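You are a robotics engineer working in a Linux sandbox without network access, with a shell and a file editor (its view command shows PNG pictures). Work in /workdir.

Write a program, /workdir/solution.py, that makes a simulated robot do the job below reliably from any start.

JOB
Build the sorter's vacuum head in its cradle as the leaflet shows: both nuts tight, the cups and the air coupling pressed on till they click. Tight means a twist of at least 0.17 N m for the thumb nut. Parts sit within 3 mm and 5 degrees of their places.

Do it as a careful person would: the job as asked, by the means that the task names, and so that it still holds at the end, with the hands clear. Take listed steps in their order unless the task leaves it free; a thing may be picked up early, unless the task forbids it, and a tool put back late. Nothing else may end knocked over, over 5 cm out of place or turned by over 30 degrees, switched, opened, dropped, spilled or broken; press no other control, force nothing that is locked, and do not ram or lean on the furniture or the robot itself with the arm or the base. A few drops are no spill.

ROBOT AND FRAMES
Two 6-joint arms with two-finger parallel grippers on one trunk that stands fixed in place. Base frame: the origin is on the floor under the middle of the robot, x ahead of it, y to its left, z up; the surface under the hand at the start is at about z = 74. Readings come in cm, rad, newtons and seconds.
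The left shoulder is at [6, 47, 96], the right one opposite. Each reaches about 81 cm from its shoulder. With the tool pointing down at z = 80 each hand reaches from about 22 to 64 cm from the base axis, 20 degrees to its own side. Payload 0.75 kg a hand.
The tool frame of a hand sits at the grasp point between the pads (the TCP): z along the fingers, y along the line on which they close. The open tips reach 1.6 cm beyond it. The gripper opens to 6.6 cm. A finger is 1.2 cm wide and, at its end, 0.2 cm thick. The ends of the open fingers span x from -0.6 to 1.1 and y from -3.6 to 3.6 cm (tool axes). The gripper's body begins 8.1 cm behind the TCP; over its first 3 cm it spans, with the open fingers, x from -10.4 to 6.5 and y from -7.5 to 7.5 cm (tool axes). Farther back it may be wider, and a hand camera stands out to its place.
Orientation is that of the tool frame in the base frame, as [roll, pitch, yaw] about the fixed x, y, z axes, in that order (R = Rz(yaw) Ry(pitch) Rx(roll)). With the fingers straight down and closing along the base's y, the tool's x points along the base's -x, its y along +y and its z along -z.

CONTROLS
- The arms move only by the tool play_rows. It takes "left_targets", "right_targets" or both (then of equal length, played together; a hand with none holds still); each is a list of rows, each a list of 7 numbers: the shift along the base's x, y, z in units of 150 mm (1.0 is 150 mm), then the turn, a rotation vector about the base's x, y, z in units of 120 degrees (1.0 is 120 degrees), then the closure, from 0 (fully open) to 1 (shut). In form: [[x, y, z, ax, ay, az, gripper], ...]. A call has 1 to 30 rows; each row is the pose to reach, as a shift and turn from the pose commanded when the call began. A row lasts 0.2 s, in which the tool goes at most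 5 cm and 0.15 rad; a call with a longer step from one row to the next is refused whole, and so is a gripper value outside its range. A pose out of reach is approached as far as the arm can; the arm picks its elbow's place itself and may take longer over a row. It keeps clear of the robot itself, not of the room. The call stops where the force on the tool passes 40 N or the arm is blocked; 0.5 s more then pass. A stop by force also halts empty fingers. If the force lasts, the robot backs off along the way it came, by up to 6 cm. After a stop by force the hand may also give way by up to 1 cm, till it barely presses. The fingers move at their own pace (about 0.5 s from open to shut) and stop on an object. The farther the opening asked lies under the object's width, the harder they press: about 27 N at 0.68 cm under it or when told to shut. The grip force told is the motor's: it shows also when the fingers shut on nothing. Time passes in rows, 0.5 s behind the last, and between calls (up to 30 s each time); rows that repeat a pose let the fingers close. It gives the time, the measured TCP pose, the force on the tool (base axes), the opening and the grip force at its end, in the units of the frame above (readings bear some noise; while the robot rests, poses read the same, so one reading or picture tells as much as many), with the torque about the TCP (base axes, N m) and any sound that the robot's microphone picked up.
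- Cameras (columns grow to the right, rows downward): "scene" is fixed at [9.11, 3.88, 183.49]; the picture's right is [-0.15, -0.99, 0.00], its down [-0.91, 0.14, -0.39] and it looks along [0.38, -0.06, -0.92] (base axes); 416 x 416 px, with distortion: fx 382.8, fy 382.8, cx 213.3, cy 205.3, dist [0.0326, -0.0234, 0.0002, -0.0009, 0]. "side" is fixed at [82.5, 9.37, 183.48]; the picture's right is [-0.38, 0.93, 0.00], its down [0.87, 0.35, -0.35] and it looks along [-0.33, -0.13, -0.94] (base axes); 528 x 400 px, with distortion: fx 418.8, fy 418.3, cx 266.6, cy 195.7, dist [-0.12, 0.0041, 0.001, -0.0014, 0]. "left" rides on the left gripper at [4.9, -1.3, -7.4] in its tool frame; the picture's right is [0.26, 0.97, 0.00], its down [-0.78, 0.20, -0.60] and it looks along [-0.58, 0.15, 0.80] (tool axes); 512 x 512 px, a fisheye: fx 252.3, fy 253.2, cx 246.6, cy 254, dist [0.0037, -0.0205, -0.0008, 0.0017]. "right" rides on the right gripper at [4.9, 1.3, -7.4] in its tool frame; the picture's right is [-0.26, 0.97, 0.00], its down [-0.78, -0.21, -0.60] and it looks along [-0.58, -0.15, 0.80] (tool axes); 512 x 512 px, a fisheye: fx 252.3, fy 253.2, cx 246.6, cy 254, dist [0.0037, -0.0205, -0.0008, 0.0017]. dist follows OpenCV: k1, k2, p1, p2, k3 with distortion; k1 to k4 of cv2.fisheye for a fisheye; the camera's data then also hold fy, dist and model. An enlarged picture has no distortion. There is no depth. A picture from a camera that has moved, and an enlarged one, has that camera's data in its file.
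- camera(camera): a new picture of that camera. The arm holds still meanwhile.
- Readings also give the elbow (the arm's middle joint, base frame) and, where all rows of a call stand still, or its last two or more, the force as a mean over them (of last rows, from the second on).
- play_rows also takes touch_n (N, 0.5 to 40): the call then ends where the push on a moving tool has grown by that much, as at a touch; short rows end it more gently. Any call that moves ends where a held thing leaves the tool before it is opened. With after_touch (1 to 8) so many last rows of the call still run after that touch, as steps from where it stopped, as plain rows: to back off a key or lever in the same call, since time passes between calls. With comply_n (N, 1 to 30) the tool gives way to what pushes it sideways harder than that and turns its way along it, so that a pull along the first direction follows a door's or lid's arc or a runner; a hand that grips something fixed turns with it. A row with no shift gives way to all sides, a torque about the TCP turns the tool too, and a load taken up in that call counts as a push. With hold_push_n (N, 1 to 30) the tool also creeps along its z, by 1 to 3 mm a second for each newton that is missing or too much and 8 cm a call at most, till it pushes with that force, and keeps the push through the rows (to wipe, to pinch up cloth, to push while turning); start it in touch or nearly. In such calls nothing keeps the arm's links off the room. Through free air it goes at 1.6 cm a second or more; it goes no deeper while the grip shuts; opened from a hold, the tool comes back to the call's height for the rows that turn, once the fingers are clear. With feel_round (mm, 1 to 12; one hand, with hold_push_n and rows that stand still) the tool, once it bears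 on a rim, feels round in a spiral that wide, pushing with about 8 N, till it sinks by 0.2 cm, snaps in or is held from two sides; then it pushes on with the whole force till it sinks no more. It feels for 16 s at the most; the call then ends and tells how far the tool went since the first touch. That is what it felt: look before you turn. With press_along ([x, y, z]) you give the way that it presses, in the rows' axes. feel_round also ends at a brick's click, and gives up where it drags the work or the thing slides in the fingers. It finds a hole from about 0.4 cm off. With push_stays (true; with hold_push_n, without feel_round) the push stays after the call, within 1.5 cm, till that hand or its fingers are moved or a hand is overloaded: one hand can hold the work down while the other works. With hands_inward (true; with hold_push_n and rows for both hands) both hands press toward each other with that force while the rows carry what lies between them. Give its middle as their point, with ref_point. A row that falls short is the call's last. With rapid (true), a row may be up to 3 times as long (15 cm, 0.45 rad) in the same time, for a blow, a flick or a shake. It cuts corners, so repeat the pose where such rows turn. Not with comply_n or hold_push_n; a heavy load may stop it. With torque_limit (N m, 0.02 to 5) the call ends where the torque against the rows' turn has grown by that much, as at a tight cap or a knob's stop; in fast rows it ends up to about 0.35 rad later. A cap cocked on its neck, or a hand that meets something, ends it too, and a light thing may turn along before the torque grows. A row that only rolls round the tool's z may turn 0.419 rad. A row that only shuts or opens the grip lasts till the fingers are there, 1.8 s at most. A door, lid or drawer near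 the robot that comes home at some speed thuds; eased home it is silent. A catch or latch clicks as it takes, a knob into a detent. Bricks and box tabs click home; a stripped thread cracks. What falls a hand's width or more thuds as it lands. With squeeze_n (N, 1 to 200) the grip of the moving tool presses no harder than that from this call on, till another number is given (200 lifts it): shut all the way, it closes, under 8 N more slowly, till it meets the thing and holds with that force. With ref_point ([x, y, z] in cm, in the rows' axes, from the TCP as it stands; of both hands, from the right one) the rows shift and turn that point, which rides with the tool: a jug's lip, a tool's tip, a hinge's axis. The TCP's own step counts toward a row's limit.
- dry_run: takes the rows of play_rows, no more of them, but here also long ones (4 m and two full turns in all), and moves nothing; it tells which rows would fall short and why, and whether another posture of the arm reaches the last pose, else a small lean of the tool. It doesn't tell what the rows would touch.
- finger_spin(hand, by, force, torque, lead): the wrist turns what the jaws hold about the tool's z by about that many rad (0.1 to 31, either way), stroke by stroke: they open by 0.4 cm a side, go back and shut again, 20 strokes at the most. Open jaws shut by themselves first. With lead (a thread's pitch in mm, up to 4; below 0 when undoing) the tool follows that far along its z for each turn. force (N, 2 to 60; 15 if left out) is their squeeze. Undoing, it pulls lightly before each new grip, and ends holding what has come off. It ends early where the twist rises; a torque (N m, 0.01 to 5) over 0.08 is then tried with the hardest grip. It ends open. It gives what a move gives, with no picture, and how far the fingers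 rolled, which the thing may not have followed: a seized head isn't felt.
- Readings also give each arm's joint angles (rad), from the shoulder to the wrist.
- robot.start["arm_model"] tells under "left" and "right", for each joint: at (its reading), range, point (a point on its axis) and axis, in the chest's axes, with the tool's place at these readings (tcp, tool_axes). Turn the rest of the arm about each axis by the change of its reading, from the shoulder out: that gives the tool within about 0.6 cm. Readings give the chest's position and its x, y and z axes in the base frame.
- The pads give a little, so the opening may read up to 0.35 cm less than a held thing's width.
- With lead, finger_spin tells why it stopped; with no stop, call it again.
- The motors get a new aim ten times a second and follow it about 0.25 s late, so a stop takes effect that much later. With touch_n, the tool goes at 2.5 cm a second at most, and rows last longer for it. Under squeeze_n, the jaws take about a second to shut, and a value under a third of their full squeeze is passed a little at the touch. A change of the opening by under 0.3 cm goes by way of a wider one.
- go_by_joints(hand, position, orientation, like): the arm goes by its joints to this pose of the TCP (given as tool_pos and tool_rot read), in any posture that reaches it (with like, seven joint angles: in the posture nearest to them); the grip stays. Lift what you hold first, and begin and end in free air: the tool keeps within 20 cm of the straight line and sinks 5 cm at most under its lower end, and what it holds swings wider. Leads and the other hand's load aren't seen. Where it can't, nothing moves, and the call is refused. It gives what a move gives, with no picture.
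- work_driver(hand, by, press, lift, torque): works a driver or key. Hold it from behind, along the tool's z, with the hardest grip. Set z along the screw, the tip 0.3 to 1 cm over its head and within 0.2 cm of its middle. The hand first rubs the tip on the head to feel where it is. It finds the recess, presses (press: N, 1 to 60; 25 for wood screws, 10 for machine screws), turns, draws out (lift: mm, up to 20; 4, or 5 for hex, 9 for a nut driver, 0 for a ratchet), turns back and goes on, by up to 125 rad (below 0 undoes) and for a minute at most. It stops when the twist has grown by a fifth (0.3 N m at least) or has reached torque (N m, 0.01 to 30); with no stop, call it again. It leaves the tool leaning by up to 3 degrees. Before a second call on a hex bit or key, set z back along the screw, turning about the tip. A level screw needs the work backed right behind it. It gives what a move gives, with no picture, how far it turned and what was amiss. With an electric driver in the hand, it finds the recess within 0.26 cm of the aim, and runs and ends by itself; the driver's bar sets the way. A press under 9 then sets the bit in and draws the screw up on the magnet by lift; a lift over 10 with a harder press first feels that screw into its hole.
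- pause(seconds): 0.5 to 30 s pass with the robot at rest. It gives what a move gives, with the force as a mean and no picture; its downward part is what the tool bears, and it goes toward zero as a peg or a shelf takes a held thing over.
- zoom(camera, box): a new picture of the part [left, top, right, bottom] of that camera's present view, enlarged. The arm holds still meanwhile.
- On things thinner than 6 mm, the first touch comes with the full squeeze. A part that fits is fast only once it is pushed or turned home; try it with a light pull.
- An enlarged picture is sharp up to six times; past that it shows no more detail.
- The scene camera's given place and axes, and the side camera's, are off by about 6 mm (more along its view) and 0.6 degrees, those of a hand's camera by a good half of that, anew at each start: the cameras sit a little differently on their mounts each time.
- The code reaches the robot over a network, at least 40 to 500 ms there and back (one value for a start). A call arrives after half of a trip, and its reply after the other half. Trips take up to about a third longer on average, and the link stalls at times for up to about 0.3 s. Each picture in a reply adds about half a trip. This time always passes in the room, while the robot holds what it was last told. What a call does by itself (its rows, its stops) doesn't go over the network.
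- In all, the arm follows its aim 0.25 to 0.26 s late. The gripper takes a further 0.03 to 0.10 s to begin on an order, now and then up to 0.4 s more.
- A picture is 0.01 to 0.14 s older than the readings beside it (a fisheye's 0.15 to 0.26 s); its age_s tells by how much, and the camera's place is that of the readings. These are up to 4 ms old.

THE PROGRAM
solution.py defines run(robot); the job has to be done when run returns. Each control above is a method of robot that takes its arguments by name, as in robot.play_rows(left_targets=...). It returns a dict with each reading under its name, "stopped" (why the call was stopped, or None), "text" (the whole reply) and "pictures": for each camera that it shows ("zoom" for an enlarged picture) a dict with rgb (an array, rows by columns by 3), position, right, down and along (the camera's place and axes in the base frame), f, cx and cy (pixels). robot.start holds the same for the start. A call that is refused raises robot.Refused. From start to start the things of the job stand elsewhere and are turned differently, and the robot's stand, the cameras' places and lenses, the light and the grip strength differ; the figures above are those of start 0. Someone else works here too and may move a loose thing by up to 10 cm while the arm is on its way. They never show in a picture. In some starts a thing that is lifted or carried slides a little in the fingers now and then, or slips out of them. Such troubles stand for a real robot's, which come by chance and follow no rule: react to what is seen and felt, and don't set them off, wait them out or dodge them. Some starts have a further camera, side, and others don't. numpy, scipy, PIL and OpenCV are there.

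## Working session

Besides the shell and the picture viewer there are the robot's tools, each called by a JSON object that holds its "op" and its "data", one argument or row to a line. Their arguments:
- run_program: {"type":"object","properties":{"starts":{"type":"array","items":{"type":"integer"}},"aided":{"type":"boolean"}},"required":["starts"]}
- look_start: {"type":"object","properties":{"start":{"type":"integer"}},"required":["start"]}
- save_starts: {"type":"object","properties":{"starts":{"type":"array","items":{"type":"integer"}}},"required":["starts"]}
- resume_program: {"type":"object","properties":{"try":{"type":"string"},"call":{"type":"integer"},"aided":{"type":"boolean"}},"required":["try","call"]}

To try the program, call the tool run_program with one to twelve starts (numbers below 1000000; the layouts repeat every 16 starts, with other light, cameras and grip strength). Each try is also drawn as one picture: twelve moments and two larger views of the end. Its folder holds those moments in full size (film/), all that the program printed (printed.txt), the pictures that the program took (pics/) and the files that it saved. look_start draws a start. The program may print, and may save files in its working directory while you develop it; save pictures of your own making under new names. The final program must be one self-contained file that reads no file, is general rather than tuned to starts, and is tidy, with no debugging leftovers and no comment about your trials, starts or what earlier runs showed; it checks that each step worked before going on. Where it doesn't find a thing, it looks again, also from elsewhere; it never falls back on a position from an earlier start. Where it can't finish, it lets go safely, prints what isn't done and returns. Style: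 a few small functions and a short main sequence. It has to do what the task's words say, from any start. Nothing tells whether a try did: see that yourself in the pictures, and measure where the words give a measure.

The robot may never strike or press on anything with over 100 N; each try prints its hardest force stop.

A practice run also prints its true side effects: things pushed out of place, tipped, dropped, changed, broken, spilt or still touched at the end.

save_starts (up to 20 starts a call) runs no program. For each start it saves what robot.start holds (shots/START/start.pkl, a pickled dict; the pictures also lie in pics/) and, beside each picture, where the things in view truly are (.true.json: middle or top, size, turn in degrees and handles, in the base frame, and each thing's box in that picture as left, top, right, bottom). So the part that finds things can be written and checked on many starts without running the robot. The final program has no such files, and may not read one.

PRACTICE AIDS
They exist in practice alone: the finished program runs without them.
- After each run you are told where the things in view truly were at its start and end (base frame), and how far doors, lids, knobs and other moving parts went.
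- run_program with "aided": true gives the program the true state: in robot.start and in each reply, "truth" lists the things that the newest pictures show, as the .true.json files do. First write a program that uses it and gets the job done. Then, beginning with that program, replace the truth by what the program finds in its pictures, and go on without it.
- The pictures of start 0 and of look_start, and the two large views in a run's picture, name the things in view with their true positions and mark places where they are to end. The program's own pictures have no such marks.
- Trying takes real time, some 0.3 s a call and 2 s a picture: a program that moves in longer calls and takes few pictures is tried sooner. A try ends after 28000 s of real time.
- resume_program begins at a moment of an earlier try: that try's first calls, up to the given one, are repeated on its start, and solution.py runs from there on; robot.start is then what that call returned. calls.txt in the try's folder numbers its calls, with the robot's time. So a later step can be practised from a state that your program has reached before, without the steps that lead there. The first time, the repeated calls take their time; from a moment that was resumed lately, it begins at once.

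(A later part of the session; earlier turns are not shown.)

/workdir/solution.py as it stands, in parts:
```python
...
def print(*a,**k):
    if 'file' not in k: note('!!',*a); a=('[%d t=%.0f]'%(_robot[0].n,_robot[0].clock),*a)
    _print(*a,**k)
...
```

```bash
cd /workdir && mkdir -p keep/s051 && cp kin.py vis.py things.py see.py arm.py plan.py job.py dbg.py keep/s051/ && ./final.sh && awk 'length>120' solution.py | wc -l; python -m pyflakes solution.py 2>&1 | head; sed -n 1,500p solution.py
```

```text
1566 solution.py
0
python3.13: No module named pyflakes
"""Builds the sorter's vacuum head: block, air coupling, stems, keeper, thumb nuts and cups, in the leaflet's order.

The room's cameras find the parts by their paint. Each part is then measured from close by, gripped, lined up over its
seat under the cameras of both hands, pressed home and measured again. Lengths are in cm, angles in rad unless told.
"""
import collections
import itertools

import cv2
import numpy as np
from numpy.linalg import inv, norm
from scipy.optimize import least_squares
from scipy.spatial import ConvexHull
from scipy.spatial.distance import cdist
from scipy.spatial.transform import Rotation


# ---------------------------------------------------------------- frames and kinematics

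UP = np.array([0., 0., 1.])
SIDE = {'left': 1, 'right': -1}
UPPER, OFFSET, FORE, HAND = 30.0, 5.955, 30.0, 19.975


def unit(v):
    return v / np.maximum(norm(v, axis=-1, keepdims=True), 1e-9)


def turn(v):
    return Rotation.from_rotvec(v).as_matrix()


def rotvec(R):
    return Rotation.from_matrix(R).as_rotvec()


def ry(a):
    c, s = np.cos(a), np.sin(a)
    return np.array([[c, 0, s], [0, 1, 0], [-s, 0, c]])


def rz(a):
    c, s = np.cos(a), np.sin(a)
    return np.array([[c, -s, 0], [s, c, 0], [0, 0, 1]])


def frame(p=(0, 0, 0), R=np.eye(3)):
    T = np.eye(4)
    T[:3, :3], T[:3, 3] = R, p
    return T


def carry(T, P):
    return np.asarray(P, float) @ T[:3, :3].T + T[:3, 3]


def raised(T, height):
    return frame(height * UP) @ T


def nudged(T, x):
    """T shifted and turned by x, given in its own axes."""
    return T @ frame(x[:3], turn(x[3:]))


def gap(A, B):
    """The nudge that takes frame A to frame B."""
    D = inv(A) @ B
    return np.r_[D[:3, 3], rotvec(D[:3, :3])]


def lean(heading, tilt, roll=0):
    """Tool axes pointing down and leaning towards a heading (degrees); roll 0 has the camera underneath."""
    return rz(np.radians(heading)) @ ry(np.pi - np.radians(tilt)) @ rz(np.radians(roll))


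def shoulder(hand):
    return np.array([6.0, 47.0 * SIDE[hand], 96.0])


def heading(hand, point):
    x, y = (point - shoulder(hand))[:2]
    return np.degrees(np.arctan2(y, x))


def fk(hand, q):
    upper = rz(q[0]) @ ry(q[1])
    fore = upper @ ry(q[2])
    axes = fore @ rz(q[3]) @ ry(q[4]) @ rz(q[5])
    return frame(shoulder(hand) + upper @ [OFFSET, 0, UPPER] + FORE * fore[:, 2] + HAND * axes[:, 2], axes)


def ik(hand, T):
    wrist = T[:3, 3] - T[:3, 2] * HAND - shoulder(hand)
    upper, kink = np.hypot(UPPER, OFFSET), np.arctan2(OFFSET, UPPER)
    bend = np.arccos(np.clip((wrist @ wrist - upper ** 2 - FORE ** 2) / (2 * upper * FORE), -1, 1))
    pitch = np.arctan2(norm(wrist[:2]), wrist[2]) - np.arctan2(FORE * np.sin(bend), upper + FORE * np.cos(bend))
    swing = np.arctan2(wrist[1], wrist[0])
    M = (rz(swing) @ ry(pitch + bend)).T @ T[:3, :3]
    return np.array([swing, pitch - kink, bend + kink,
                     np.arctan2(M[1, 2], M[0, 2]), np.arccos(np.clip(M[2, 2], -1, 1)), np.arctan2(M[2, 1], -M[2, 0])])


def tool(hand, reading):
    return frame(reading[hand + '_tool_pos'], Rotation.from_euler('xyz', reading[hand + '_tool_rot']).as_matrix())


# ---------------------------------------------------------------- pictures and outline models

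class View:
    """A picture, its lens and its place. Screens are solids, each with its pose, that hide what is behind them."""

    def __init__(self, picture):
        self.lens = picture
        self.rgb = cv2.GaussianBlur(picture['rgb'].astype(np.float32), (0, 0), 0.8)
        axes = np.column_stack([picture['right'], picture['down'], picture['along']])
        self.pose = frame(picture['position'], turn(rotvec(axes)))
        self.focal = np.array([picture['f'], picture.get('fy', picture['f'])])
        self.centre = np.array([picture['cx'], picture['cy']])
        self.size, self.screens = np.array(self.rgb.shape[1::-1]), []

    def move(self, T):
        self.pose, self.screens = T @ self.pose, [(solids, T @ pose) for solids, pose in self.screens]

    def pixels(self, points):
        X, k = (points - self.pose[:3, 3]) @ self.pose[:3, :3], self.lens.get('dist')
        if self.lens.get('model') == 'fisheye':
            r = np.maximum(np.hypot(X[..., 0], X[..., 1]), 1e-9)
            t = np.arctan2(r, X[..., 2])
            bent = np.minimum(t, 1.2)
            xy = X[..., :2] * (t * np.polyval([*k[::-1], 1], bent ** 2) / r)[..., None]
        else:
            xy = X[..., :2] / np.maximum(X[..., 2:], 1e-3)
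            if k is not None:
                x, y = xy[..., 0], xy[..., 1]
                r2 = np.minimum(x * x + y * y, 2.5)
                skew = [2 * k[2] * x * y + k[3] * (r2 + 2 * x * x), k[2] * (r2 + 2 * y * y) + 2 * k[3] * x * y]
                xy = xy * np.polyval([k[4], k[1], k[0], 1], r2)[..., None] + np.stack(skew, -1)
        return xy * self.focal + self.centre

    def shows(self, uv, margin=2):
        inside = np.all((uv > margin) & (uv < self.size - 1 - margin), axis=-1)
        if self.lens.get('model') == 'fisheye':
            inside &= norm(uv - self.centre, axis=-1) < 1.04 * self.focal[0] - margin
        return inside

    def colours(self, uv):
        uv = np.clip(uv, -5, 5000).astype(np.float32)
        return cv2.remap(self.rgb, uv[..., 0], uv[..., 1], cv2.INTER_LINEAR, borderMode=cv2.BORDER_REPLICATE)


# How a thing's colour stands out from what is behind it; ANY is a change of any kind.
ANY, DARK, RED, GREEN, BLUE, YELLOW, BRASS = np.array([
    [0, 0, 0], [-.5, -.5, -.5], [.8, -.4, -.4], [-.8, .7, -.1], [-.5, -.3, .8], [.4, .4, -.8], [.2, .1, -.9]])


def along_line(a, b, normal, step):
    n = max(2, int(norm(b - a) / step))
    P = a + np.outer((np.arange(n) + .5) / n, b - a)
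    return np.hstack([P, np.tile(np.r_[unit(b - a), normal], (n, 1))])


class Hull:
    """A convex body. Its outline is rows of point, tangent and outward direction."""

    def __init__(self, corners, hue=None, rounded=0.0, above=-np.inf, creases=False):
        hull = ConvexHull(np.array(corners, float))
        self.faces, self.hue, self.rounded, self.creases, self.edges = hull.equations, hue, rounded, creases, []
        self.pieces = [hull.points]
        for i, neighbours in enumerate(hull.neighbors):
            for k, j in enumerate(neighbours):
                a, b = hull.points[np.delete(hull.simplices[i], k)]
                normals = self.faces[[i, j], :3]
                if i < j and normals[0] @ normals[1] < 0.999 and max(a[2], b[2]) > above:
                    self.edges.append((a, b, normals))

    def hides(self, P, eye):
        depth = 0.6 * self.rounded - 0.01 - self.faces[:, 3] - P @ self.faces[:, :3].T
        rate = (eye - P) @ self.faces[:, :3].T + 1e-9
        enter = np.where(rate < 0, depth / rate, 0).max(axis=1)
        leave = np.where(rate > 0, depth / rate, 1).min(axis=1)
        return np.maximum(enter, 0) < np.minimum(leave, 1)

    def distance(self, P):
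        return np.max(P @ self.faces[:, :3].T + self.faces[:, 3], axis=1) - self.rounded

    def outline(self, eye, step):
        rows = [np.zeros((0, 9))]
        for a, b, normals in self.edges:
            facing = normals @ (eye - a) > 0
            if facing[0] != facing[1] or (self.creases and facing.all()):
                out = unit(np.cross(b - a, eye - a))
                out *= np.sign(out @ (normals[normals[:, 2].argmin()] if facing.all() else normals.sum(axis=0)))
                rows.append(along_line(a + self.rounded * out, b + self.rounded * out, out, step))
        return np.vstack(rows)


def box(low, high, hue=None, rounded=0.0, **style):
    ends = zip(np.add(low, rounded), np.subtract(high, rounded))
    return Hull(list(itertools.product(*ends)), hue, rounded, **style)


class Disc:
    """The rim of a hole in a level face."""

    def __init__(self, at, radius, hue):
        self.at, self.radius, self.hue, self.pieces = np.array(at, float), radius, hue, []

    def hides(self, P, eye):
        return np.zeros(len(P), bool)

    def distance(self, P):
        return np.full(len(P), np.inf)

    def outline(self, eye, step):
        n = max(12, int(7 * self.radius / step))
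        a = np.arange(n) * 2 * np.pi / n
        out = np.column_stack([np.cos(a), np.sin(a), 0 * a])
        return np.hstack([self.at + self.radius * out, np.cross([0, 0, 1], out), out])


class Lathe:
    """A turned body about z, from its (radius, height) points, bottom to top."""

    def __init__(self, profile, hue=None, at=(0, 0, 0)):
        self.profile, self.hue, self.at = np.array(profile, float), hue, np.array(at, float)
        rings = [[(r * np.cos(a), r * np.sin(a), z) for a in np.arange(16) * np.pi / 8] for r, z in profile]
        self.pieces = [self.at + (lower + upper) for lower, upper in zip(rings, rings[1:])]

    def hides(self, P, eye):
        (r, z), way = self.profile.T, unit(eye - P)
        middle = self.at + [0, 0, z.mean()]
        nearest, size = np.sum((middle - P) * way, axis=1), np.hypot(r.max(), np.ptp(z))
        near = norm(P + nearest[:, None] * way - middle, axis=1) < size
        t = nearest[near, None] + np.linspace(-size, size, 70)
        X = (P[near] - self.at)[:, None] + t[..., None] * way[near, None]
        radius = np.interp(X[..., 2], z + 1e-6 * np.arange(len(z)), r, left=0, right=0)
        near[near] = np.any((np.hypot(X[..., 0], X[..., 1]) < radius - 0.015) & (t > 0.05), axis=1)
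        return near

    def distance(self, P):
        (r, z), (x, y, height) = self.profile.T, (P - self.at).T
        return np.maximum(np.hypot(x, y) - r.max(), np.maximum(height - z[-1], z[0] - height))

    def outline(self, eye, step):
        eye, up, rows = eye - self.at, np.array([0, 0, 1.]), []
        points = np.vstack([[0, self.profile[0, 1]], self.profile, [0, self.profile[-1, 1]]])
        normals = unit(np.diff(points, axis=0)[:, ::-1] * [1, -1])
        for (r0, z0), (r1, z1), (nr, nz) in zip(points, points[1:], normals):
            cosine = (nr * r0 + nz * (z0 - eye[2])) / (nr * np.hypot(eye[0], eye[1]) + 1e-9)
            for sign in (1, -1) if abs(cosine) < 1 else ():
                out = rz(np.arctan2(eye[1], eye[0]) + sign * np.arccos(cosine))[:, 0]
                rows.append(along_line(r0 * out + z0 * up, r1 * out + z1 * up, nr * out + nz * up, step))
        for (r, z), below, above in zip(self.profile, normals, normals[1:]):
            ring = Disc((0, 0, z), r, None).outline(eye, step)
            sides = [n[0] * ring[:, 6:] + n[1] * up for n in (below, above)]
            facing = [np.sum(side * (eye - ring[:, :3]), axis=1) > 0 for side in sides]
            ring[:, 6:] = unit(sides[0] + sides[1])
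            if below[0] * above[1] > below[1] * above[0]:
                rows.append(ring[facing[0] != facing[1]])
        return np.vstack(rows) + np.r_[self.at, np.zeros(6)]


class Placed:
    """A solid at a pose."""

    def __init__(self, solid, pose):
        self.solid, self.hue, self.pose, self.back = solid, solid.hue, pose, inv(pose)

    def hides(self, P, eye):
        return self.solid.hides(carry(self.back, P), carry(self.back, eye))

    def outline(self, eye, step):
        rows = self.solid.outline(carry(self.back, eye), step).reshape(-1, 3, 3) @ self.pose[:3, :3].T
        return rows.reshape(-1, 9) + np.r_[self.pose[:3, 3], np.zeros(6)]


def visible_edges(view, solids, pose, step, things=()):
    """The outline points of the solids that neither they, the fingers nor other things hide."""
    eye = inv(pose) @ view.pose[:, 3]
    parts = [(solid.outline(eye[:3], step), solid.hue) for solid in solids if solid.hue is not None]
    rows = np.vstack([np.hstack([outline, np.tile(hue, (len(outline), 1))]) for outline, hue in parts])
    rows = rows[view.shows(view.pixels(carry(pose, rows[:, :3])), 3)]
    for others, place in [(solids, pose), *view.screens, *((thing.solids, thing.pose) for thing in things)]:
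        there = inv(place) @ pose
        for solid in others:
            rows = rows[~solid.hides(carry(there, rows[:, :3]), (there @ eye)[:3])]
    return rows


def in_picture(view, pose, rows):
    """Where outline points show, and the outward normal there."""
    uv, ahead, outside = (view.pixels(carry(pose, rows[:, :3] + 0.01 * d)) for d in (0, rows[:, 3:6], rows[:, 6:9]))
    normal = unit((ahead - uv)[:, ::-1] * [1, -1])
    return uv, normal * np.sign(np.sum(normal * (outside - uv), axis=1))[:, None]


Match = collections.namedtuple('Match', 'view points normal found contrast width')


def match_edges(view, pose, rows, reach):
    """Look for an edge within reach of each outline point."""
    uv, normal = in_picture(view, pose, rows)
    width = max(1.5, reach * view.focal[0] / np.median(norm(carry(pose, rows[:, :3]) - view.pose[:3, 3], axis=1)))
    offsets = np.arange(-np.ceil(width) - 2, np.ceil(width) + 2.1, 0.5)
    profile = view.colours(uv[:, None] + normal[:, None] * offsets[:, None])
    drop, offsets = profile[:, :-4] - profile[:, 4:], offsets[2:-2]
    hue = rows[:, None, 9:12]
    contrast = np.minimum(norm(drop, axis=2), np.where(np.any(hue, axis=2), 5 * np.sum(drop * hue, axis=2), np.inf))
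    peaks = (contrast[:, 1:-1] >= contrast[:, :-2]) & (contrast[:, 1:-1] > contrast[:, 2:])
    merit = np.sqrt(np.maximum(contrast[:, 1:-1], 0)) * peaks * np.exp(-0.7 * (offsets[1:-1] / width) ** 2)
    best, every = merit.argmax(axis=1) + 1, np.arange(len(rows))
    before, peak, after = (contrast[every, best + d] for d in (-1, 0, 1))
    shift = offsets[best] + 0.25 * np.clip((after - before) / np.maximum(2 * peak - before - after, 1e-6), -1, 1)
    found = uv + normal * shift[:, None]
    return Match(view, rows[:, :3], normal, found, peak * (merit.max(axis=1) > 0), np.full(len(rows), width))


def misfit(matches, pose):
    errors = (m.normal * (m.view.pixels(carry(pose, m.points)) - m.found) for m in matches)
    return np.concatenate([error.sum(axis=1) for error in errors])


Fix = collections.namedtuple('Fix', 'pose share information')


def locate(views, solids, guess, spread, things=(), reach=0.6, step=0.1):
    """Fit a thing's pose to its edges in the pictures; share is how much of its outline is then in place.

    spread: how far the guess may be off along and about the thing's axes; reach: how far to look for edges at first."""
    pose, prior = guess, np.diag(1 / np.square(spread))
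    for reach in np.geomspace(reach, 0.06, 4 + int(3 * reach ** 0.5 + 0.5)):
        outlines = [(view, visible_edges(view, solids, pose, step, things)) for view in views]
        matches = [match_edges(view, pose, rows, reach) for view, rows in outlines if len(rows) > 5]
        if not matches:
            return Fix(guess, 0.0, prior)
        width = np.concatenate([m.width for m in matches])
        trust = np.clip((np.concatenate([m.contrast for m in matches]) - 3) / 12, 0, 1)
        error = misfit(matches, pose)
        J = np.column_stack([(misfit(matches, nudged(pose, d)) - error) * 1e4 for d in np.eye(6) * 1e-4])
        x, off = np.zeros(6), gap(guess, pose)
        for tight in (1.0, 0.6, 0.5):
            outlier = ((error + J @ x) / np.maximum(tight * width, 0.8)) ** 2
            weight = trust / (1 + outlier) / np.maximum(0.3 * width, 0.8) ** 2 * min(1, 60 / len(error))
            information = J.T @ (J * weight[:, None]) + prior
            x = -np.linalg.solve(information, J.T @ (weight * error) + prior @ off)
        pose = nudged(pose, x)
    return Fix(pose, np.mean((np.abs(error + J @ x) < np.maximum(0.6 * width, 1.0)) * (trust > 0.2)), information)


# ---------------------------------------------------------------- the things, each in its own frame
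# z runs up from a thing's underside; long things lie along x, with the air lug towards y.

TABLE, WALL = 74.0, 63.5
HOLES, STUDS, PORT = (-6.9, -2.3, 2.3, 6.9), (-11.8, 11.8), 4.4
PLATE, BLOCK_TOP, KEEPER_TOP = 1.16, 2.6, 3.1

CRADLE = [box((-16, -3.96, 0), (16, 6.5, PLATE), DARK, 0.15),
          box((-1.83, 3.04, PLATE), (1.83, 5.07, PLATE + 0.01), YELLOW),
          *[box((x - half, y - across, PLATE), (x + half, y + across, PLATE + 1.42)) for x, y, half, across in (
              (0, -2.25, 1.9, 0.35), (-13.97, 0, 0.33, 2.6), (13.97, 0, 0.33, 2.6),
              *((x, y, 1.8, 0.35) for x in (-11.5, 11.5) for y in (-2.25, 2.25)))]]
BLOCK = [box((-13.5, -1.8, 0), (13.5, 1.8, BLOCK_TOP), ANY, above=0.1, creases=True),
         box((-1.56, 1.8, 0), (1.56, 5.8, 1.2), ANY, above=0.1, creases=True),
         Lathe([(1.09, 1.2), (1.09, 2.55), (1.04, BLOCK_TOP)], ANY, (0, PORT, 0)),
         *[Disc((x, 0, BLOCK_TOP), 0.625, DARK) for x in HOLES],
         *[Lathe([(0.3, BLOCK_TOP), (0.3, 4.7), (0.2, 4.8)], ANY, (x, 0, 0)) for x in STUDS]]
KEEPER = [Hull([(x * (13.5 - cut), y * (1.5 - cut), z) for x in (-1, 1) for y in (-1, 1)
                for cut, z in ((0, 0), (0, 0.35), (0.15, 0.5))], RED),
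          *[Disc((x, 0, 0.5), 0.46, -RED) for x in HOLES], *[Disc((x, 0, 0.5), 0.36, -RED) for x in STUDS]]
RACK = [box((-12, -1.47, 0), (12, 1.47, 2.0), DARK)]
STAND = [box((-8.6, -2.2, -1.6), (8.6, 2.2, -1.0))]
LEAFLET = [Hull([(x, y, z) for x in (-21, 21) for y, z in ((0, 0), (13.2, 26.5), (19.3, 0))])]
COUPLING = [Lathe([(0.32, 0), (0.4, 0.08), (0.4, 1.25)], ANY), Lathe([(0.9, 1.25), (0.9, 3.88), (0.8, 3.98)], BLUE),
            Lathe([(0.656, 3.98), (0.656, 4.3)], ANY)]
STEM = [Lathe([(0.55, 0), (0.6, 0.05), (0.6, 1.75), (0.38, 1.75), (0.38, 5.68), (0.28, 5.8)], BRASS)]
NUT = [Lathe([(0.68, 0), (0.68, 0.9), (1.27, 0.9), (1.27, 2.15), (1.22, 2.2)], DARK),
       Disc((0, 0, 0), 0.33, DARK), Disc((0, 0, 2.2), 0.33, DARK)]
CUP = [Lathe([(0.905, 0), (0.905, 1.2), (1.26, 1.59), (0.85, 2.07), (1.46, 2.6)], GREEN)]


def fingers(width):
    """The visible ends of the fingers, in the tool frame."""
    corners = [(x, y, 1.61) for x in (-0.15, 0.84) for y in (0, 0.17)]
    corners += [(1.33, 0.34, -1.75), (-1.37, 0.34, -1.75), (1.51, 1.67, -1.75), (-1.37, 1.67, -1.75)]
    return [Hull(np.add(corners, [0, width / 2, 0]) * [1, side, 1], DARK, above=-1) for side in (1, -1)]


def whole_fingers(width):
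    """All of the fingers that can hide something from the hand's camera."""
    blade = [(x, y, 1.75) for x in (-0.25, 0.94) for y in (-0.08, 0.25)]
    blade += [(1.9, 0.4, -4.2), (-2.9, 0.5, -5.5), (2.1, 2.7, -4.2), (-2.9, 3.2, -5.5)]
    root = [(x, y, z) for y in (0.3, 3.2)
            for x, z in ((1.7, -3.2), (2.9, -4.0), (3.2, -5.2), (2.6, -9), (-2.9, -9), (-2.9, -5))]
    return [Hull(np.add(part, [0, width / 2, 0]) * [1, side, 1]) for side in (1, -1) for part in (blade, root)]


def hand_points(width):
    """Points all over the hand, in the tool frame: the fingers, the body, the cameras on it and the wrist."""
    def sheet(a, b, c, d, count):
        u, v = (t.reshape(-1, 1) for t in np.meshgrid(np.linspace(0, 1, count[0]), np.linspace(0, 1, count[1])))
        return (1 - v) * ((1 - u) * a + u * b) + v * ((1 - u) * c + u * d)

    finger = np.vstack([sheet((-0.15, 0, 1.61), (0.84, 0, 1.61), (-2.9, 0.5, -5.5), (2.1, 0.5, -5.5), (5, 15)),
                        sheet((-0.15, 0.17, 1.61), (0.84, 0.17, 1.61), (-2.9, 3.2, -5.5), (2.1, 3.2, -5.5), (5, 15)),
                        sheet((2.9, 0.3, -4), (2.9, 3.2, -4), (3.2, 0.3, -5.3), (3.2, 3.2, -5.3), (4, 2))])
    finger += [0, width / 2, 0]
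    return np.vstack([finger, finger * [1, -1, 1],
                      sheet((-3, -7.5, -8.1), (-3, 7.5, -8.1), (3, -7.5, -8.1), (3, 7.5, -8.1), (12, 5)),
                      sheet((4, -2.6, -6.8), (4, 2.6, -6.8), (6.6, -2.6, -8.3), (6.6, 2.6, -8.3), (5, 4)),
                      sheet((-10.4, -2.1, -9.4), (-10.4, 2.1, -9.4), (-6.2, -2.1, -11.3), (-6.2, 2.1, -11.3), (4, 4)),
                      sheet((-4, -4, -22), (-4, 4, -22), (4, -4, -22), (4, 4, -22), (2, 2))])


PINCH = np.array([0.33, 0, 1.05])

# coats: which paints cover which solids; floor: the height it is found at; slant: of its axis when it lies on its side;
# doubt: how much better its silhouette has to fit for it to be taken as fallen over.
Kind = collections.namedtuple('Kind', 'solids coats width pinch floor slant doubt', defaults=(0, 0, 0, None, 0.12))
KINDS = {'cradle': Kind(CRADLE, {'black': CRADLE[:1], 'yellow': CRADLE[1:2]}),
         'rack': Kind(RACK, {'black': RACK}),
         'stand': Kind(STAND, {'black': STAND}),
         'leaflet': Kind(LEAFLET, {'silver black': LEAFLET}),
         'block': Kind(BLOCK, {'silver': BLOCK[:3]}, 3.6, 1.9),
         'keeper': Kind(KEEPER, {'red': KEEPER[:1]}, 3.0, 0.3, floor=1.6),
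         'coupling': Kind(COUPLING, {'blue': COUPLING[1:2], 'blue silver black': COUPLING}, 1.8, 2.8, slant=0),
         'stem': Kind(STEM, {'yellow': STEM}, 0.76, 3.8, floor=0.4, slant=-3, doubt=0.28),
         'nut': Kind(NUT, {'black silver': NUT}, 2.5, 1.65, slant=0),
         'cup': Kind(CUP, {'green': CUP}, 2.9, 1.8, slant=12)}


def corners(solids):
    return np.vstack([piece for solid in solids for piece in solid.pieces])


def attitudes(name):
    """The ways in which a thing can rest, as poses about the point under its middle."""
    kind = KINDS[name]
    if kind.slant is None:
        return [frame(kind.floor * UP, rz(a)) for a in np.radians(np.arange(0, 360, 3))]
    points, poses = corners(kind.solids), [frame(kind.floor * UP)]
    lying = [rz(a) @ ry(np.radians(90 - kind.slant)) for a in np.radians(np.arange(0, 360, 15))]
    for R in lying + [ry(np.pi)] * (name in ('nut', 'cup')):
        poses.append(frame([*-(R @ points.mean(axis=0))[:2], -(points @ R[2]).min()], R))
    return poses


class Thing:
    """fixed: it stays where it is from now on; anyhow: the fingers may close on it from any side."""

    def __init__(self, name, pose):
        self.name, self.pose, self.fixed, self.anyhow = name, pose, False, False
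        self.solids, self.coats, self.width, self.pinch = KINDS[name][:4]
        self.round = KINDS[name].slant is not None
        self.limits = corners(self.solids).min(axis=0), corners(self.solids).max(axis=0)
        ticks = [np.linspace(low, high, int(high - low) // 2 + 2) for low, high in zip(*self.limits)]
        self.points = np.array(list(itertools.product(*ticks)))

    @property
    def at(self):
        return self.pose[:3, 3]

    @property
    def middle(self):
        return carry(self.pose, corners(self.solids).mean(axis=0))

    @property
    def span(self):
        """How wide it may be between the fingers."""
        return np.hypot(self.width, self.limits[1][2]) if self.anyhow else self.width


def without(things, *those):
    return [thing for thing in things if thing not in those]


def clearance(points, things):
    """The smallest distance from the points to any of the things, or to the walls at the table's ends."""
    least = min(20.0, WALL - np.abs(points[:, 1]).max())
    for thing in things:
        P = carry(inv(thing.pose), points)
        P = P[norm(P - np.clip(P, *thing.limits), axis=1) < least]
        least = min([least, *(solid.distance(P).min() for solid in thing.solids)]) if len(P) else least
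    return least


def gripped(at, R):
    """The tool pose with the middle of the pads at a point."""
    return frame(at, R) @ frame(-PINCH)


# ---------------------------------------------------------------- finding things by their paint

# Green over red, blue over green, and brightness: as logarithms, against the table's colour.
PAINTS = {'table': (0, 0, -.1), 'black': (.1, .16, -.9), 'silver': (.1, .16, .1), 'green': (.85, -.2, -.4),
          'blue': (.35, .8, -.4), 'red': (-1.1, -.1, -.5), 'yellow': (-.2, -.7, -.3)}


def table_colour(view):
    grid = np.stack(np.meshgrid(np.arange(28, 60.), np.arange(-50, 50.), TABLE), axis=-1)[:, :, 0]
```

```bash
cd /workdir && sed -n 500,612p solution.py; sed -n 862,995p solution.py
```

```text
    grid = np.stack(np.meshgrid(np.arange(28, 60.), np.arange(-50, 50.), TABLE), axis=-1)[:, :, 0]
    uv = view.pixels(grid)
    colours = view.colours(uv)[view.shows(uv)]
    warmth = colours[:, 0] - colours[:, 2]
    return np.median(colours[warmth >= np.percentile(warmth, 30)], axis=0)


class Chart:
    """A picture laid flat just above the table, round a point, and sorted by paint."""

    def __init__(self, view, near, half, pixel):
        self.eye, self.pixel, self.corner = view.pose[:3, 3], pixel, np.r_[near[:2] - half, TABLE + 1.5]
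        steps = np.arange(0, 2 * half, pixel)
        X = self.corner + np.stack(np.meshgrid(steps, steps, 0), axis=-1)[:, :, 0]
        uv = view.pixels(X)
        seen = view.shows(uv, 0)
        for solids, place in view.screens:
            for solid in solids:
                seen[seen] = ~solid.hides(carry(inv(place), X[seen]), carry(inv(place), self.eye))
        r, g, b = np.log((view.colours(uv) + 8) / (view.table + 8)).transpose(2, 0, 1)
        unlike = [(g - r - u) ** 2 + (b - g - v) ** 2 + ((r + g + b) / 3 - w) ** 2 / 16 for u, v, w in PAINTS.values()]
        self.paint = np.argmin(unlike, axis=0) * seen

    def cover(self, solids, pose):
        """The silhouette of solids."""
        shape = np.zeros(self.paint.shape, np.uint8)
        for piece in (piece for solid in solids for piece in solid.pieces):
            rays = carry(pose, piece) - self.eye
            flat = self.eye - self.corner + rays * (self.corner[2] - self.eye[2]) / np.minimum(rays[:, 2:], -1)
            cv2.fillConvexPoly(shape, cv2.convexHull((16 * flat[:, :2] / self.pixel).astype(np.int32)), 1, shift=4)
        return shape

    def grown(self, shape, by):
        return cv2.dilate(shape, np.ones((2 * round(by / self.pixel) + 1,) * 2))

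    def unexplained(self, paints, known):
        """Where these paints show and no known thing accounts for them."""
        taken = np.zeros(self.paint.shape, np.uint8)
        for thing in known:
            for coat, solids in thing.coats.items():
                if set(coat.split()) & set(paints.split()):
                    taken |= self.cover(solids, thing.pose)
        shown = np.isin(self.paint, [list(PAINTS).index(paint) for paint in paints.split()])
        return (shown & (self.grown(taken, 0.4) == 0)).astype(np.float32)


def spot(view, name, known, near, half, pixel):
    """Each way in which a thing may rest near a point, with how well its silhouette fits, best first."""
    kind, near = KINDS[name], np.r_[near[:2], TABLE]
    size = max(norm(corners(solids), axis=1).max() for solids in kind.coats.values())
    chart, play, fits = Chart(view, near, half + size + 1, pixel), round(half / pixel), []
    masks = [chart.unexplained(paints, known) for paints in kind.coats]
    for attitude in attitudes(name) if masks[0].any() else ():
        pose = frame(near) @ attitude
        shapes = [chart.cover(solids, pose) for solids in kind.coats.values()]
        rims = [chart.grown(shape, 0.5 + size / 15) for shape in shapes]
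        x, y, w, h = cv2.boundingRect(np.max(rims, axis=0))
        left, top = max(x - play, 0), max(y - play, 0)
        if all(shape.any() for shape in shapes):
            area, outline = np.s_[top:y + h + play, left:x + w + play], np.s_[y:y + h, x:x + w]
            fit = sum(cv2.matchTemplate(mask[area], (2 * shape - np.float32(rim))[outline], cv2.TM_CCORR) / shape.sum()
                      for mask, shape, rim in zip(masks, shapes, rims))
            _, score, _, (u, v) = cv2.minMaxLoc(fit / len(masks))
            shift = frame([(left + u - x) * pixel, (top + v - y) * pixel, 0])
            fits.append((score - kind.doubt * (attitude[2, 2] < 0.9), shift @ pose))
    return sorted(fits, key=lambda fit: -fit[0]) or [(0.0, frame(near))]


def square(near, half):
    return np.array([(near[0] + x, near[1] + y, TABLE) for x in (-half, half) for y in (-half, half)])


class Camera:
    """shift corrects the place that the camera is said to have."""

    def __init__(self, robot, name):
        self.robot, self.name, self.lens = robot, name, View(robot.start['pictures'][name])
        self.shift, self.table = np.zeros(3), table_colour(self.lens)

    def look(self, points=None, margin=25):
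        """A picture, enlarged round the given points."""
        if points is None:
            view = View(self.robot.camera(camera=self.name)['pictures'][self.name])
        else:
            uv = self.lens.pixels(points)
            half = np.clip(np.ptp(uv, axis=0).max() / 2 + margin, 45, 170)
            middle = np.clip((uv.min(axis=0) + uv.max(axis=0)) / 2, half, self.lens.size - half)
            window = [int(v) for v in (*middle - half, *middle + half)]
            view = View(self.robot.zoom(camera=self.name, box=window)['pictures']['zoom'])
        view.pose, view.table = frame(self.shift) @ view.pose, self.table
        return view


def find(name, sights, known):
    """The best fit for a thing in any sight: a picture with the middle and half the side of the square to search."""
    large = KINDS[name].slant is None
    pixel = 0.5 if large else 0.2
    fits = [(*spot(view, name, known, near, half, pixel)[0], view) for view, near, half in sights]
    _, pose, view = max(fits, key=lambda fit: fit[0])
    score, pose = spot(view, name, known, pose[:3, 3] if large else Thing(name, pose).middle, 2, pixel / 2)[0]
    return Thing(name, pose), score + KINDS[name].doubt * (pose[2, 2] < 0.9)


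# ---------------------------------------------------------------- the arms

SAG, FRICTION = np.array([[0, 22, 9, 0, 1, 0], [2, 17, 7, 3, 4, 2]]) / 1000
WRIST_STIFFNESS = 10.4


class Trouble(Exception):
    """A step did not work."""




def grasps(part):
    """Tool poses in a part's frame."""
    if part.round:
        return [gripped(part.pinch * UP, lean(0, tilt)) for tilt in range(-180, 180, 5)]
    at, tilt = {'block': ((-2.2, 0, 1.6), 40), 'keeper': ((-7.5, 0, 0.3), 33)}[part.name]
    return [gripped(at, lean(0, tilt, 180)),
            *(gripped(part.pinch * UP, lean(0, tilt, roll)) for tilt in (-15, 0, 15) for roll in (0, 180))]


def stances(part, pose):
    """The frames of a resting part that a grasp may refer to; the fingers close along their y."""
    if part.anyhow:
        pose = frame(Thing(part.name, pose).middle - part.pinch * UP)
    if not part.round:
        turns = [0, np.pi] if part.name == 'keeper' else [0]
    elif abs(pose[2, 2]) > 0.7:
        turns = np.radians(np.arange(0, 360, 10)) + np.arctan2(pose[0, 1], pose[0, 0])
    else:
        turns = np.array([0, np.pi]) + np.arctan2(pose[2, 1], pose[2, 0])
    return [pose @ frame(R=rz(a)) for a in turns]


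def strain(arm, pose):
    """How awkward a tool pose is for an arm."""
    tilt = np.arccos(np.clip(-pose[2, 2], -1, 1))
    if tilt > 1.0 or not (arm.reaches(pose, 0.01) and arm.reaches(raised(pose, HOVER))):
        return np.inf
    q = np.abs(ik(arm.hand, pose) - arm.offsets)
    margins = [q[0] - 1.12, q[1] - 1.14, 0.85 - q[2], 0.45 - q[4], q[5] - 2.6]
    return 0.5 * tilt + 0.15 * q[3] + 0.08 * q[5] + np.maximum(margins, 0) @ [15, 10, 2, 2, 2]


def holds(arms, part, pose, things, play, choice=None):
    """The best hold for each arm and grasp that suits a part at a pose."""
    points, frames, found = hand_points(min(part.span + play, 6.6)), stances(part, pose), {}
    for arm, (index, grasp) in itertools.product(arms, enumerate(choice or grasps(part))):
        best, options = np.inf, [(strain(arm, stance @ grasp), stance) for stance in frames]
        for cost, stance in sorted(options, key=lambda option: option[0]):
            if cost >= best:
                break
            P = carry(stance @ grasp, points)
            room = min(clearance(P, things), (P[:, 2] - TABLE + 1.5 * (points[:, 2] > -1) - 0.3).min(), 1.2)
            if room > 0 and cost + 1.2 - room < best:
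                best = cost + 1.2 - room
                found[arm, index] = Hold(best, stance, stance @ grasp)
    return found


def free_spots(part, things):
    """Points on free stretches of the table, where a part can be put down to be taken anew."""
    size = norm(part.points, axis=1).max()
    for anchor in ((39, 0), (42, -28), (42, 28)):
        spots = [np.array([anchor[0] + x, anchor[1] + y, TABLE]) for x in range(-6, 7, 3) for y in range(-12, 13, 3)]
        yield max(spots, key=lambda p: min(clearance(p[None] + UP, things), size + 3) - 0.15 * norm(p[:2] - anchor))


def rests(part, things):
    for at, attitude in itertools.product(free_spots(part, things), attitudes(part.name)[::2 if part.round else 10]):
        pose = frame(at) @ attitude
        pose = raised(pose, TABLE - carry(pose, corners(part.solids))[:, 2].min())
        if clearance(carry(pose, part.points), things) > 1.5:
            yield pose


def sway(arm, start, end):
    """How far a load tips while the joints swing from one tool pose to another."""
    halfway = fk(arm.hand, (ik(arm.hand, start) + ik(arm.hand, end)) / 2)
    return norm((halfway - (start + end) / 2)[2, :3])


def overreach(arm, pose):
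    """How much farther out a hand is than where its shoulder can still raise the block."""
    return max(norm((carry(pose, -HAND / 2 * UP) - shoulder(arm.hand))[:2]) - 54, 0)


def easiest(part, sources, targets, after=0.0):
    """The cheapest leg between two sets of holds; the heavy block is to be lifted near by and to stay level."""
    legs = []
    for arm, index in (key for key in sources if key in targets):
        source, target = sources[arm, index], targets[arm, index]
        cost = source.cost + target.cost + 1.5 + after
        if part.name == 'block':
            cost += 20 * max(sway(arm, source.tool, target.tool) - 0.1, 0) + 0.2 * overreach(arm, source.tool)
        legs.append(Leg(cost, arm, index, source.stance, target.stance))
    return min(legs, key=lambda leg: leg.cost, default=Leg(np.inf, None, None, None, None))


def waypoints(arms, part, targets, things):
    """The holds for each way to rest a part on the table, with the cost of going on from there in one or two legs."""
    stops = [holds(arms, part, pose, things, 1.4) for pose in rests(part, things)]
    direct = [(stop, easiest(part, stop, targets).cost) for stop in stops]
    onward = sorted(direct, key=lambda option: option[1])[:10]
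    return [(stop, min(cost, *(easiest(part, stop, *option).cost for option in onward))) for stop, cost in direct]


def nearer(arms, part, things):
    """The leg that brings a part to the middle of the table as it lies, gripped from any side."""
    part.anyhow, height = True, carry(part.pose, corners(part.solids))[:, 2].min()
    sources = holds(arms, part, part.pose, things, 1.4)
    poses = [frame(at - [*part.middle[:2], height]) @ part.pose for at in free_spots(part, things)]
    legs = [easiest(part, sources, holds(arms, part, pose, things, 1.4)) for pose in poses]
    return min(legs, key=lambda leg: leg.cost)


def route(arms, parts, goal, things):
    """Choose one of the parts and the first leg of its way to a goal; tell also whether that leg ends there."""
    for part in parts:
        part.anyhow = False
    sources = {part: holds(arms, part, part.pose, without(things, part), 1.4) for part in parts}
    targets = holds(arms, parts[0], goal, without(things, *parts), 0.8)
    options = [(part, easiest(part, sources[part], targets), True) for part in parts]
    if min(leg.cost for _, leg, _ in options) > 4.5:
        stops = waypoints(arms, parts[0], targets, without(things, parts[0]))
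        options += [(part, easiest(part, sources[part], *stop), False) for part in parts for stop in stops]
    part, leg, last = min(options, key=lambda option: option[1].cost)
    if leg.cost == np.inf and part.round:
        leg, last = nearer(arms, part, without(things, part)), False
    if leg.cost == np.inf:
        raise Trouble(f'no way to take the {part.name} to its place')
    return part, leg._replace(grasp=grasps(part)[leg.grasp]), last


# ---------------------------------------------------------------- handling a part

# rise: how far above its seat a part first meets it; short: how far short of it to aim, as pressing stretches the arm;
# push: in newtons; feel: the attempts in which the hand feels round for the way in; clicks: whether it snaps home;
# enough: how far above its goal it counts as in; slack: how far above its seat it may be seen once it is let go.
Fit = collections.namedtuple('Fit', 'rise short push feel clicks enough slack')
FITS = {'block': Fit(1.0, 0.1, 8, (1, 3, 5), False, 0.75, 0.22),
        'coupling': Fit(1.2, 0.14, 12, range(5), True, 0.7, 0.22),
        'stem': Fit(1.8, 0.1, 7, (1, 3, 5), False, 1.2, 0.5),
        'keeper': Fit(4.0, 0.1, 6, (3, 5), False, 2.8, 0.3),
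```

```bash
cd /workdir && cat > lint.py <<'E'
import ast,sys,builtins,collections
src=open('solution.py').read(); t=ast.parse(src)
defs=set(); loads=collections.Counter(); attrs=collections.Counter(); stores=set()
for n in ast.walk(t):
    if isinstance(n,ast.Name):
        (loads.update([n.id]) if isinstance(n.ctx,ast.Load) else stores.add(n.id))
    elif isinstance(n,(ast.FunctionDef,ast.ClassDef)): defs.add(n.name)
    elif isinstance(n,ast.arg): stores.add(n.arg)
    elif isinstance(n,ast.alias): stores.add((n.asname or n.name))
    elif isinstance(n,ast.ExceptHandler) and n.name: stores.add(n.name)
    elif isinstance(n,ast.Attribute): attrs[(n.attr,type(n.ctx).__name__)]+=1
print('undefined',[k for k in loads if k not in defs|stores and not hasattr(builtins,k)])
print('unused defs',[d for d in defs if not loads[d] and not attrs[(d,'Load')]])
print('unused names',[d for d in stores if not loads[d]])
print('unused attrs',[a for (a,c) in attrs if c=='Store' and not attrs[(a,'Load')]])
# per function unused locals/args
for f in ast.walk(t):
    if isinstance(f,ast.FunctionDef):
        L={n.id for n in ast.walk(f) if isinstance(n,ast.Name) and isinstance(n.ctx,ast.Load)}
        S={n.id for n in ast.walk(f) if isinstance(n,ast.Name) and isinstance(n.ctx,ast.Store)}|{a.arg for a in f.args.args}
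        u=S-L-{'_','self'}
        if u: print(f.name,u)
E
python lint.py; grep -n "open(\|pickle\|truth\|note(\|say(\|snap(" solution.py
```

```text
undefined []
unused defs ['run', '__init__']
unused names ['_']
unused attrs []
hides {'eye'}
outline {'eye'}
```

```bash
cd /workdir && cp solution.py keep/solution_052.py && md5sum solution.py
```

```text
9370eb579bebeb7844cfb71b224161ca  solution.py
```

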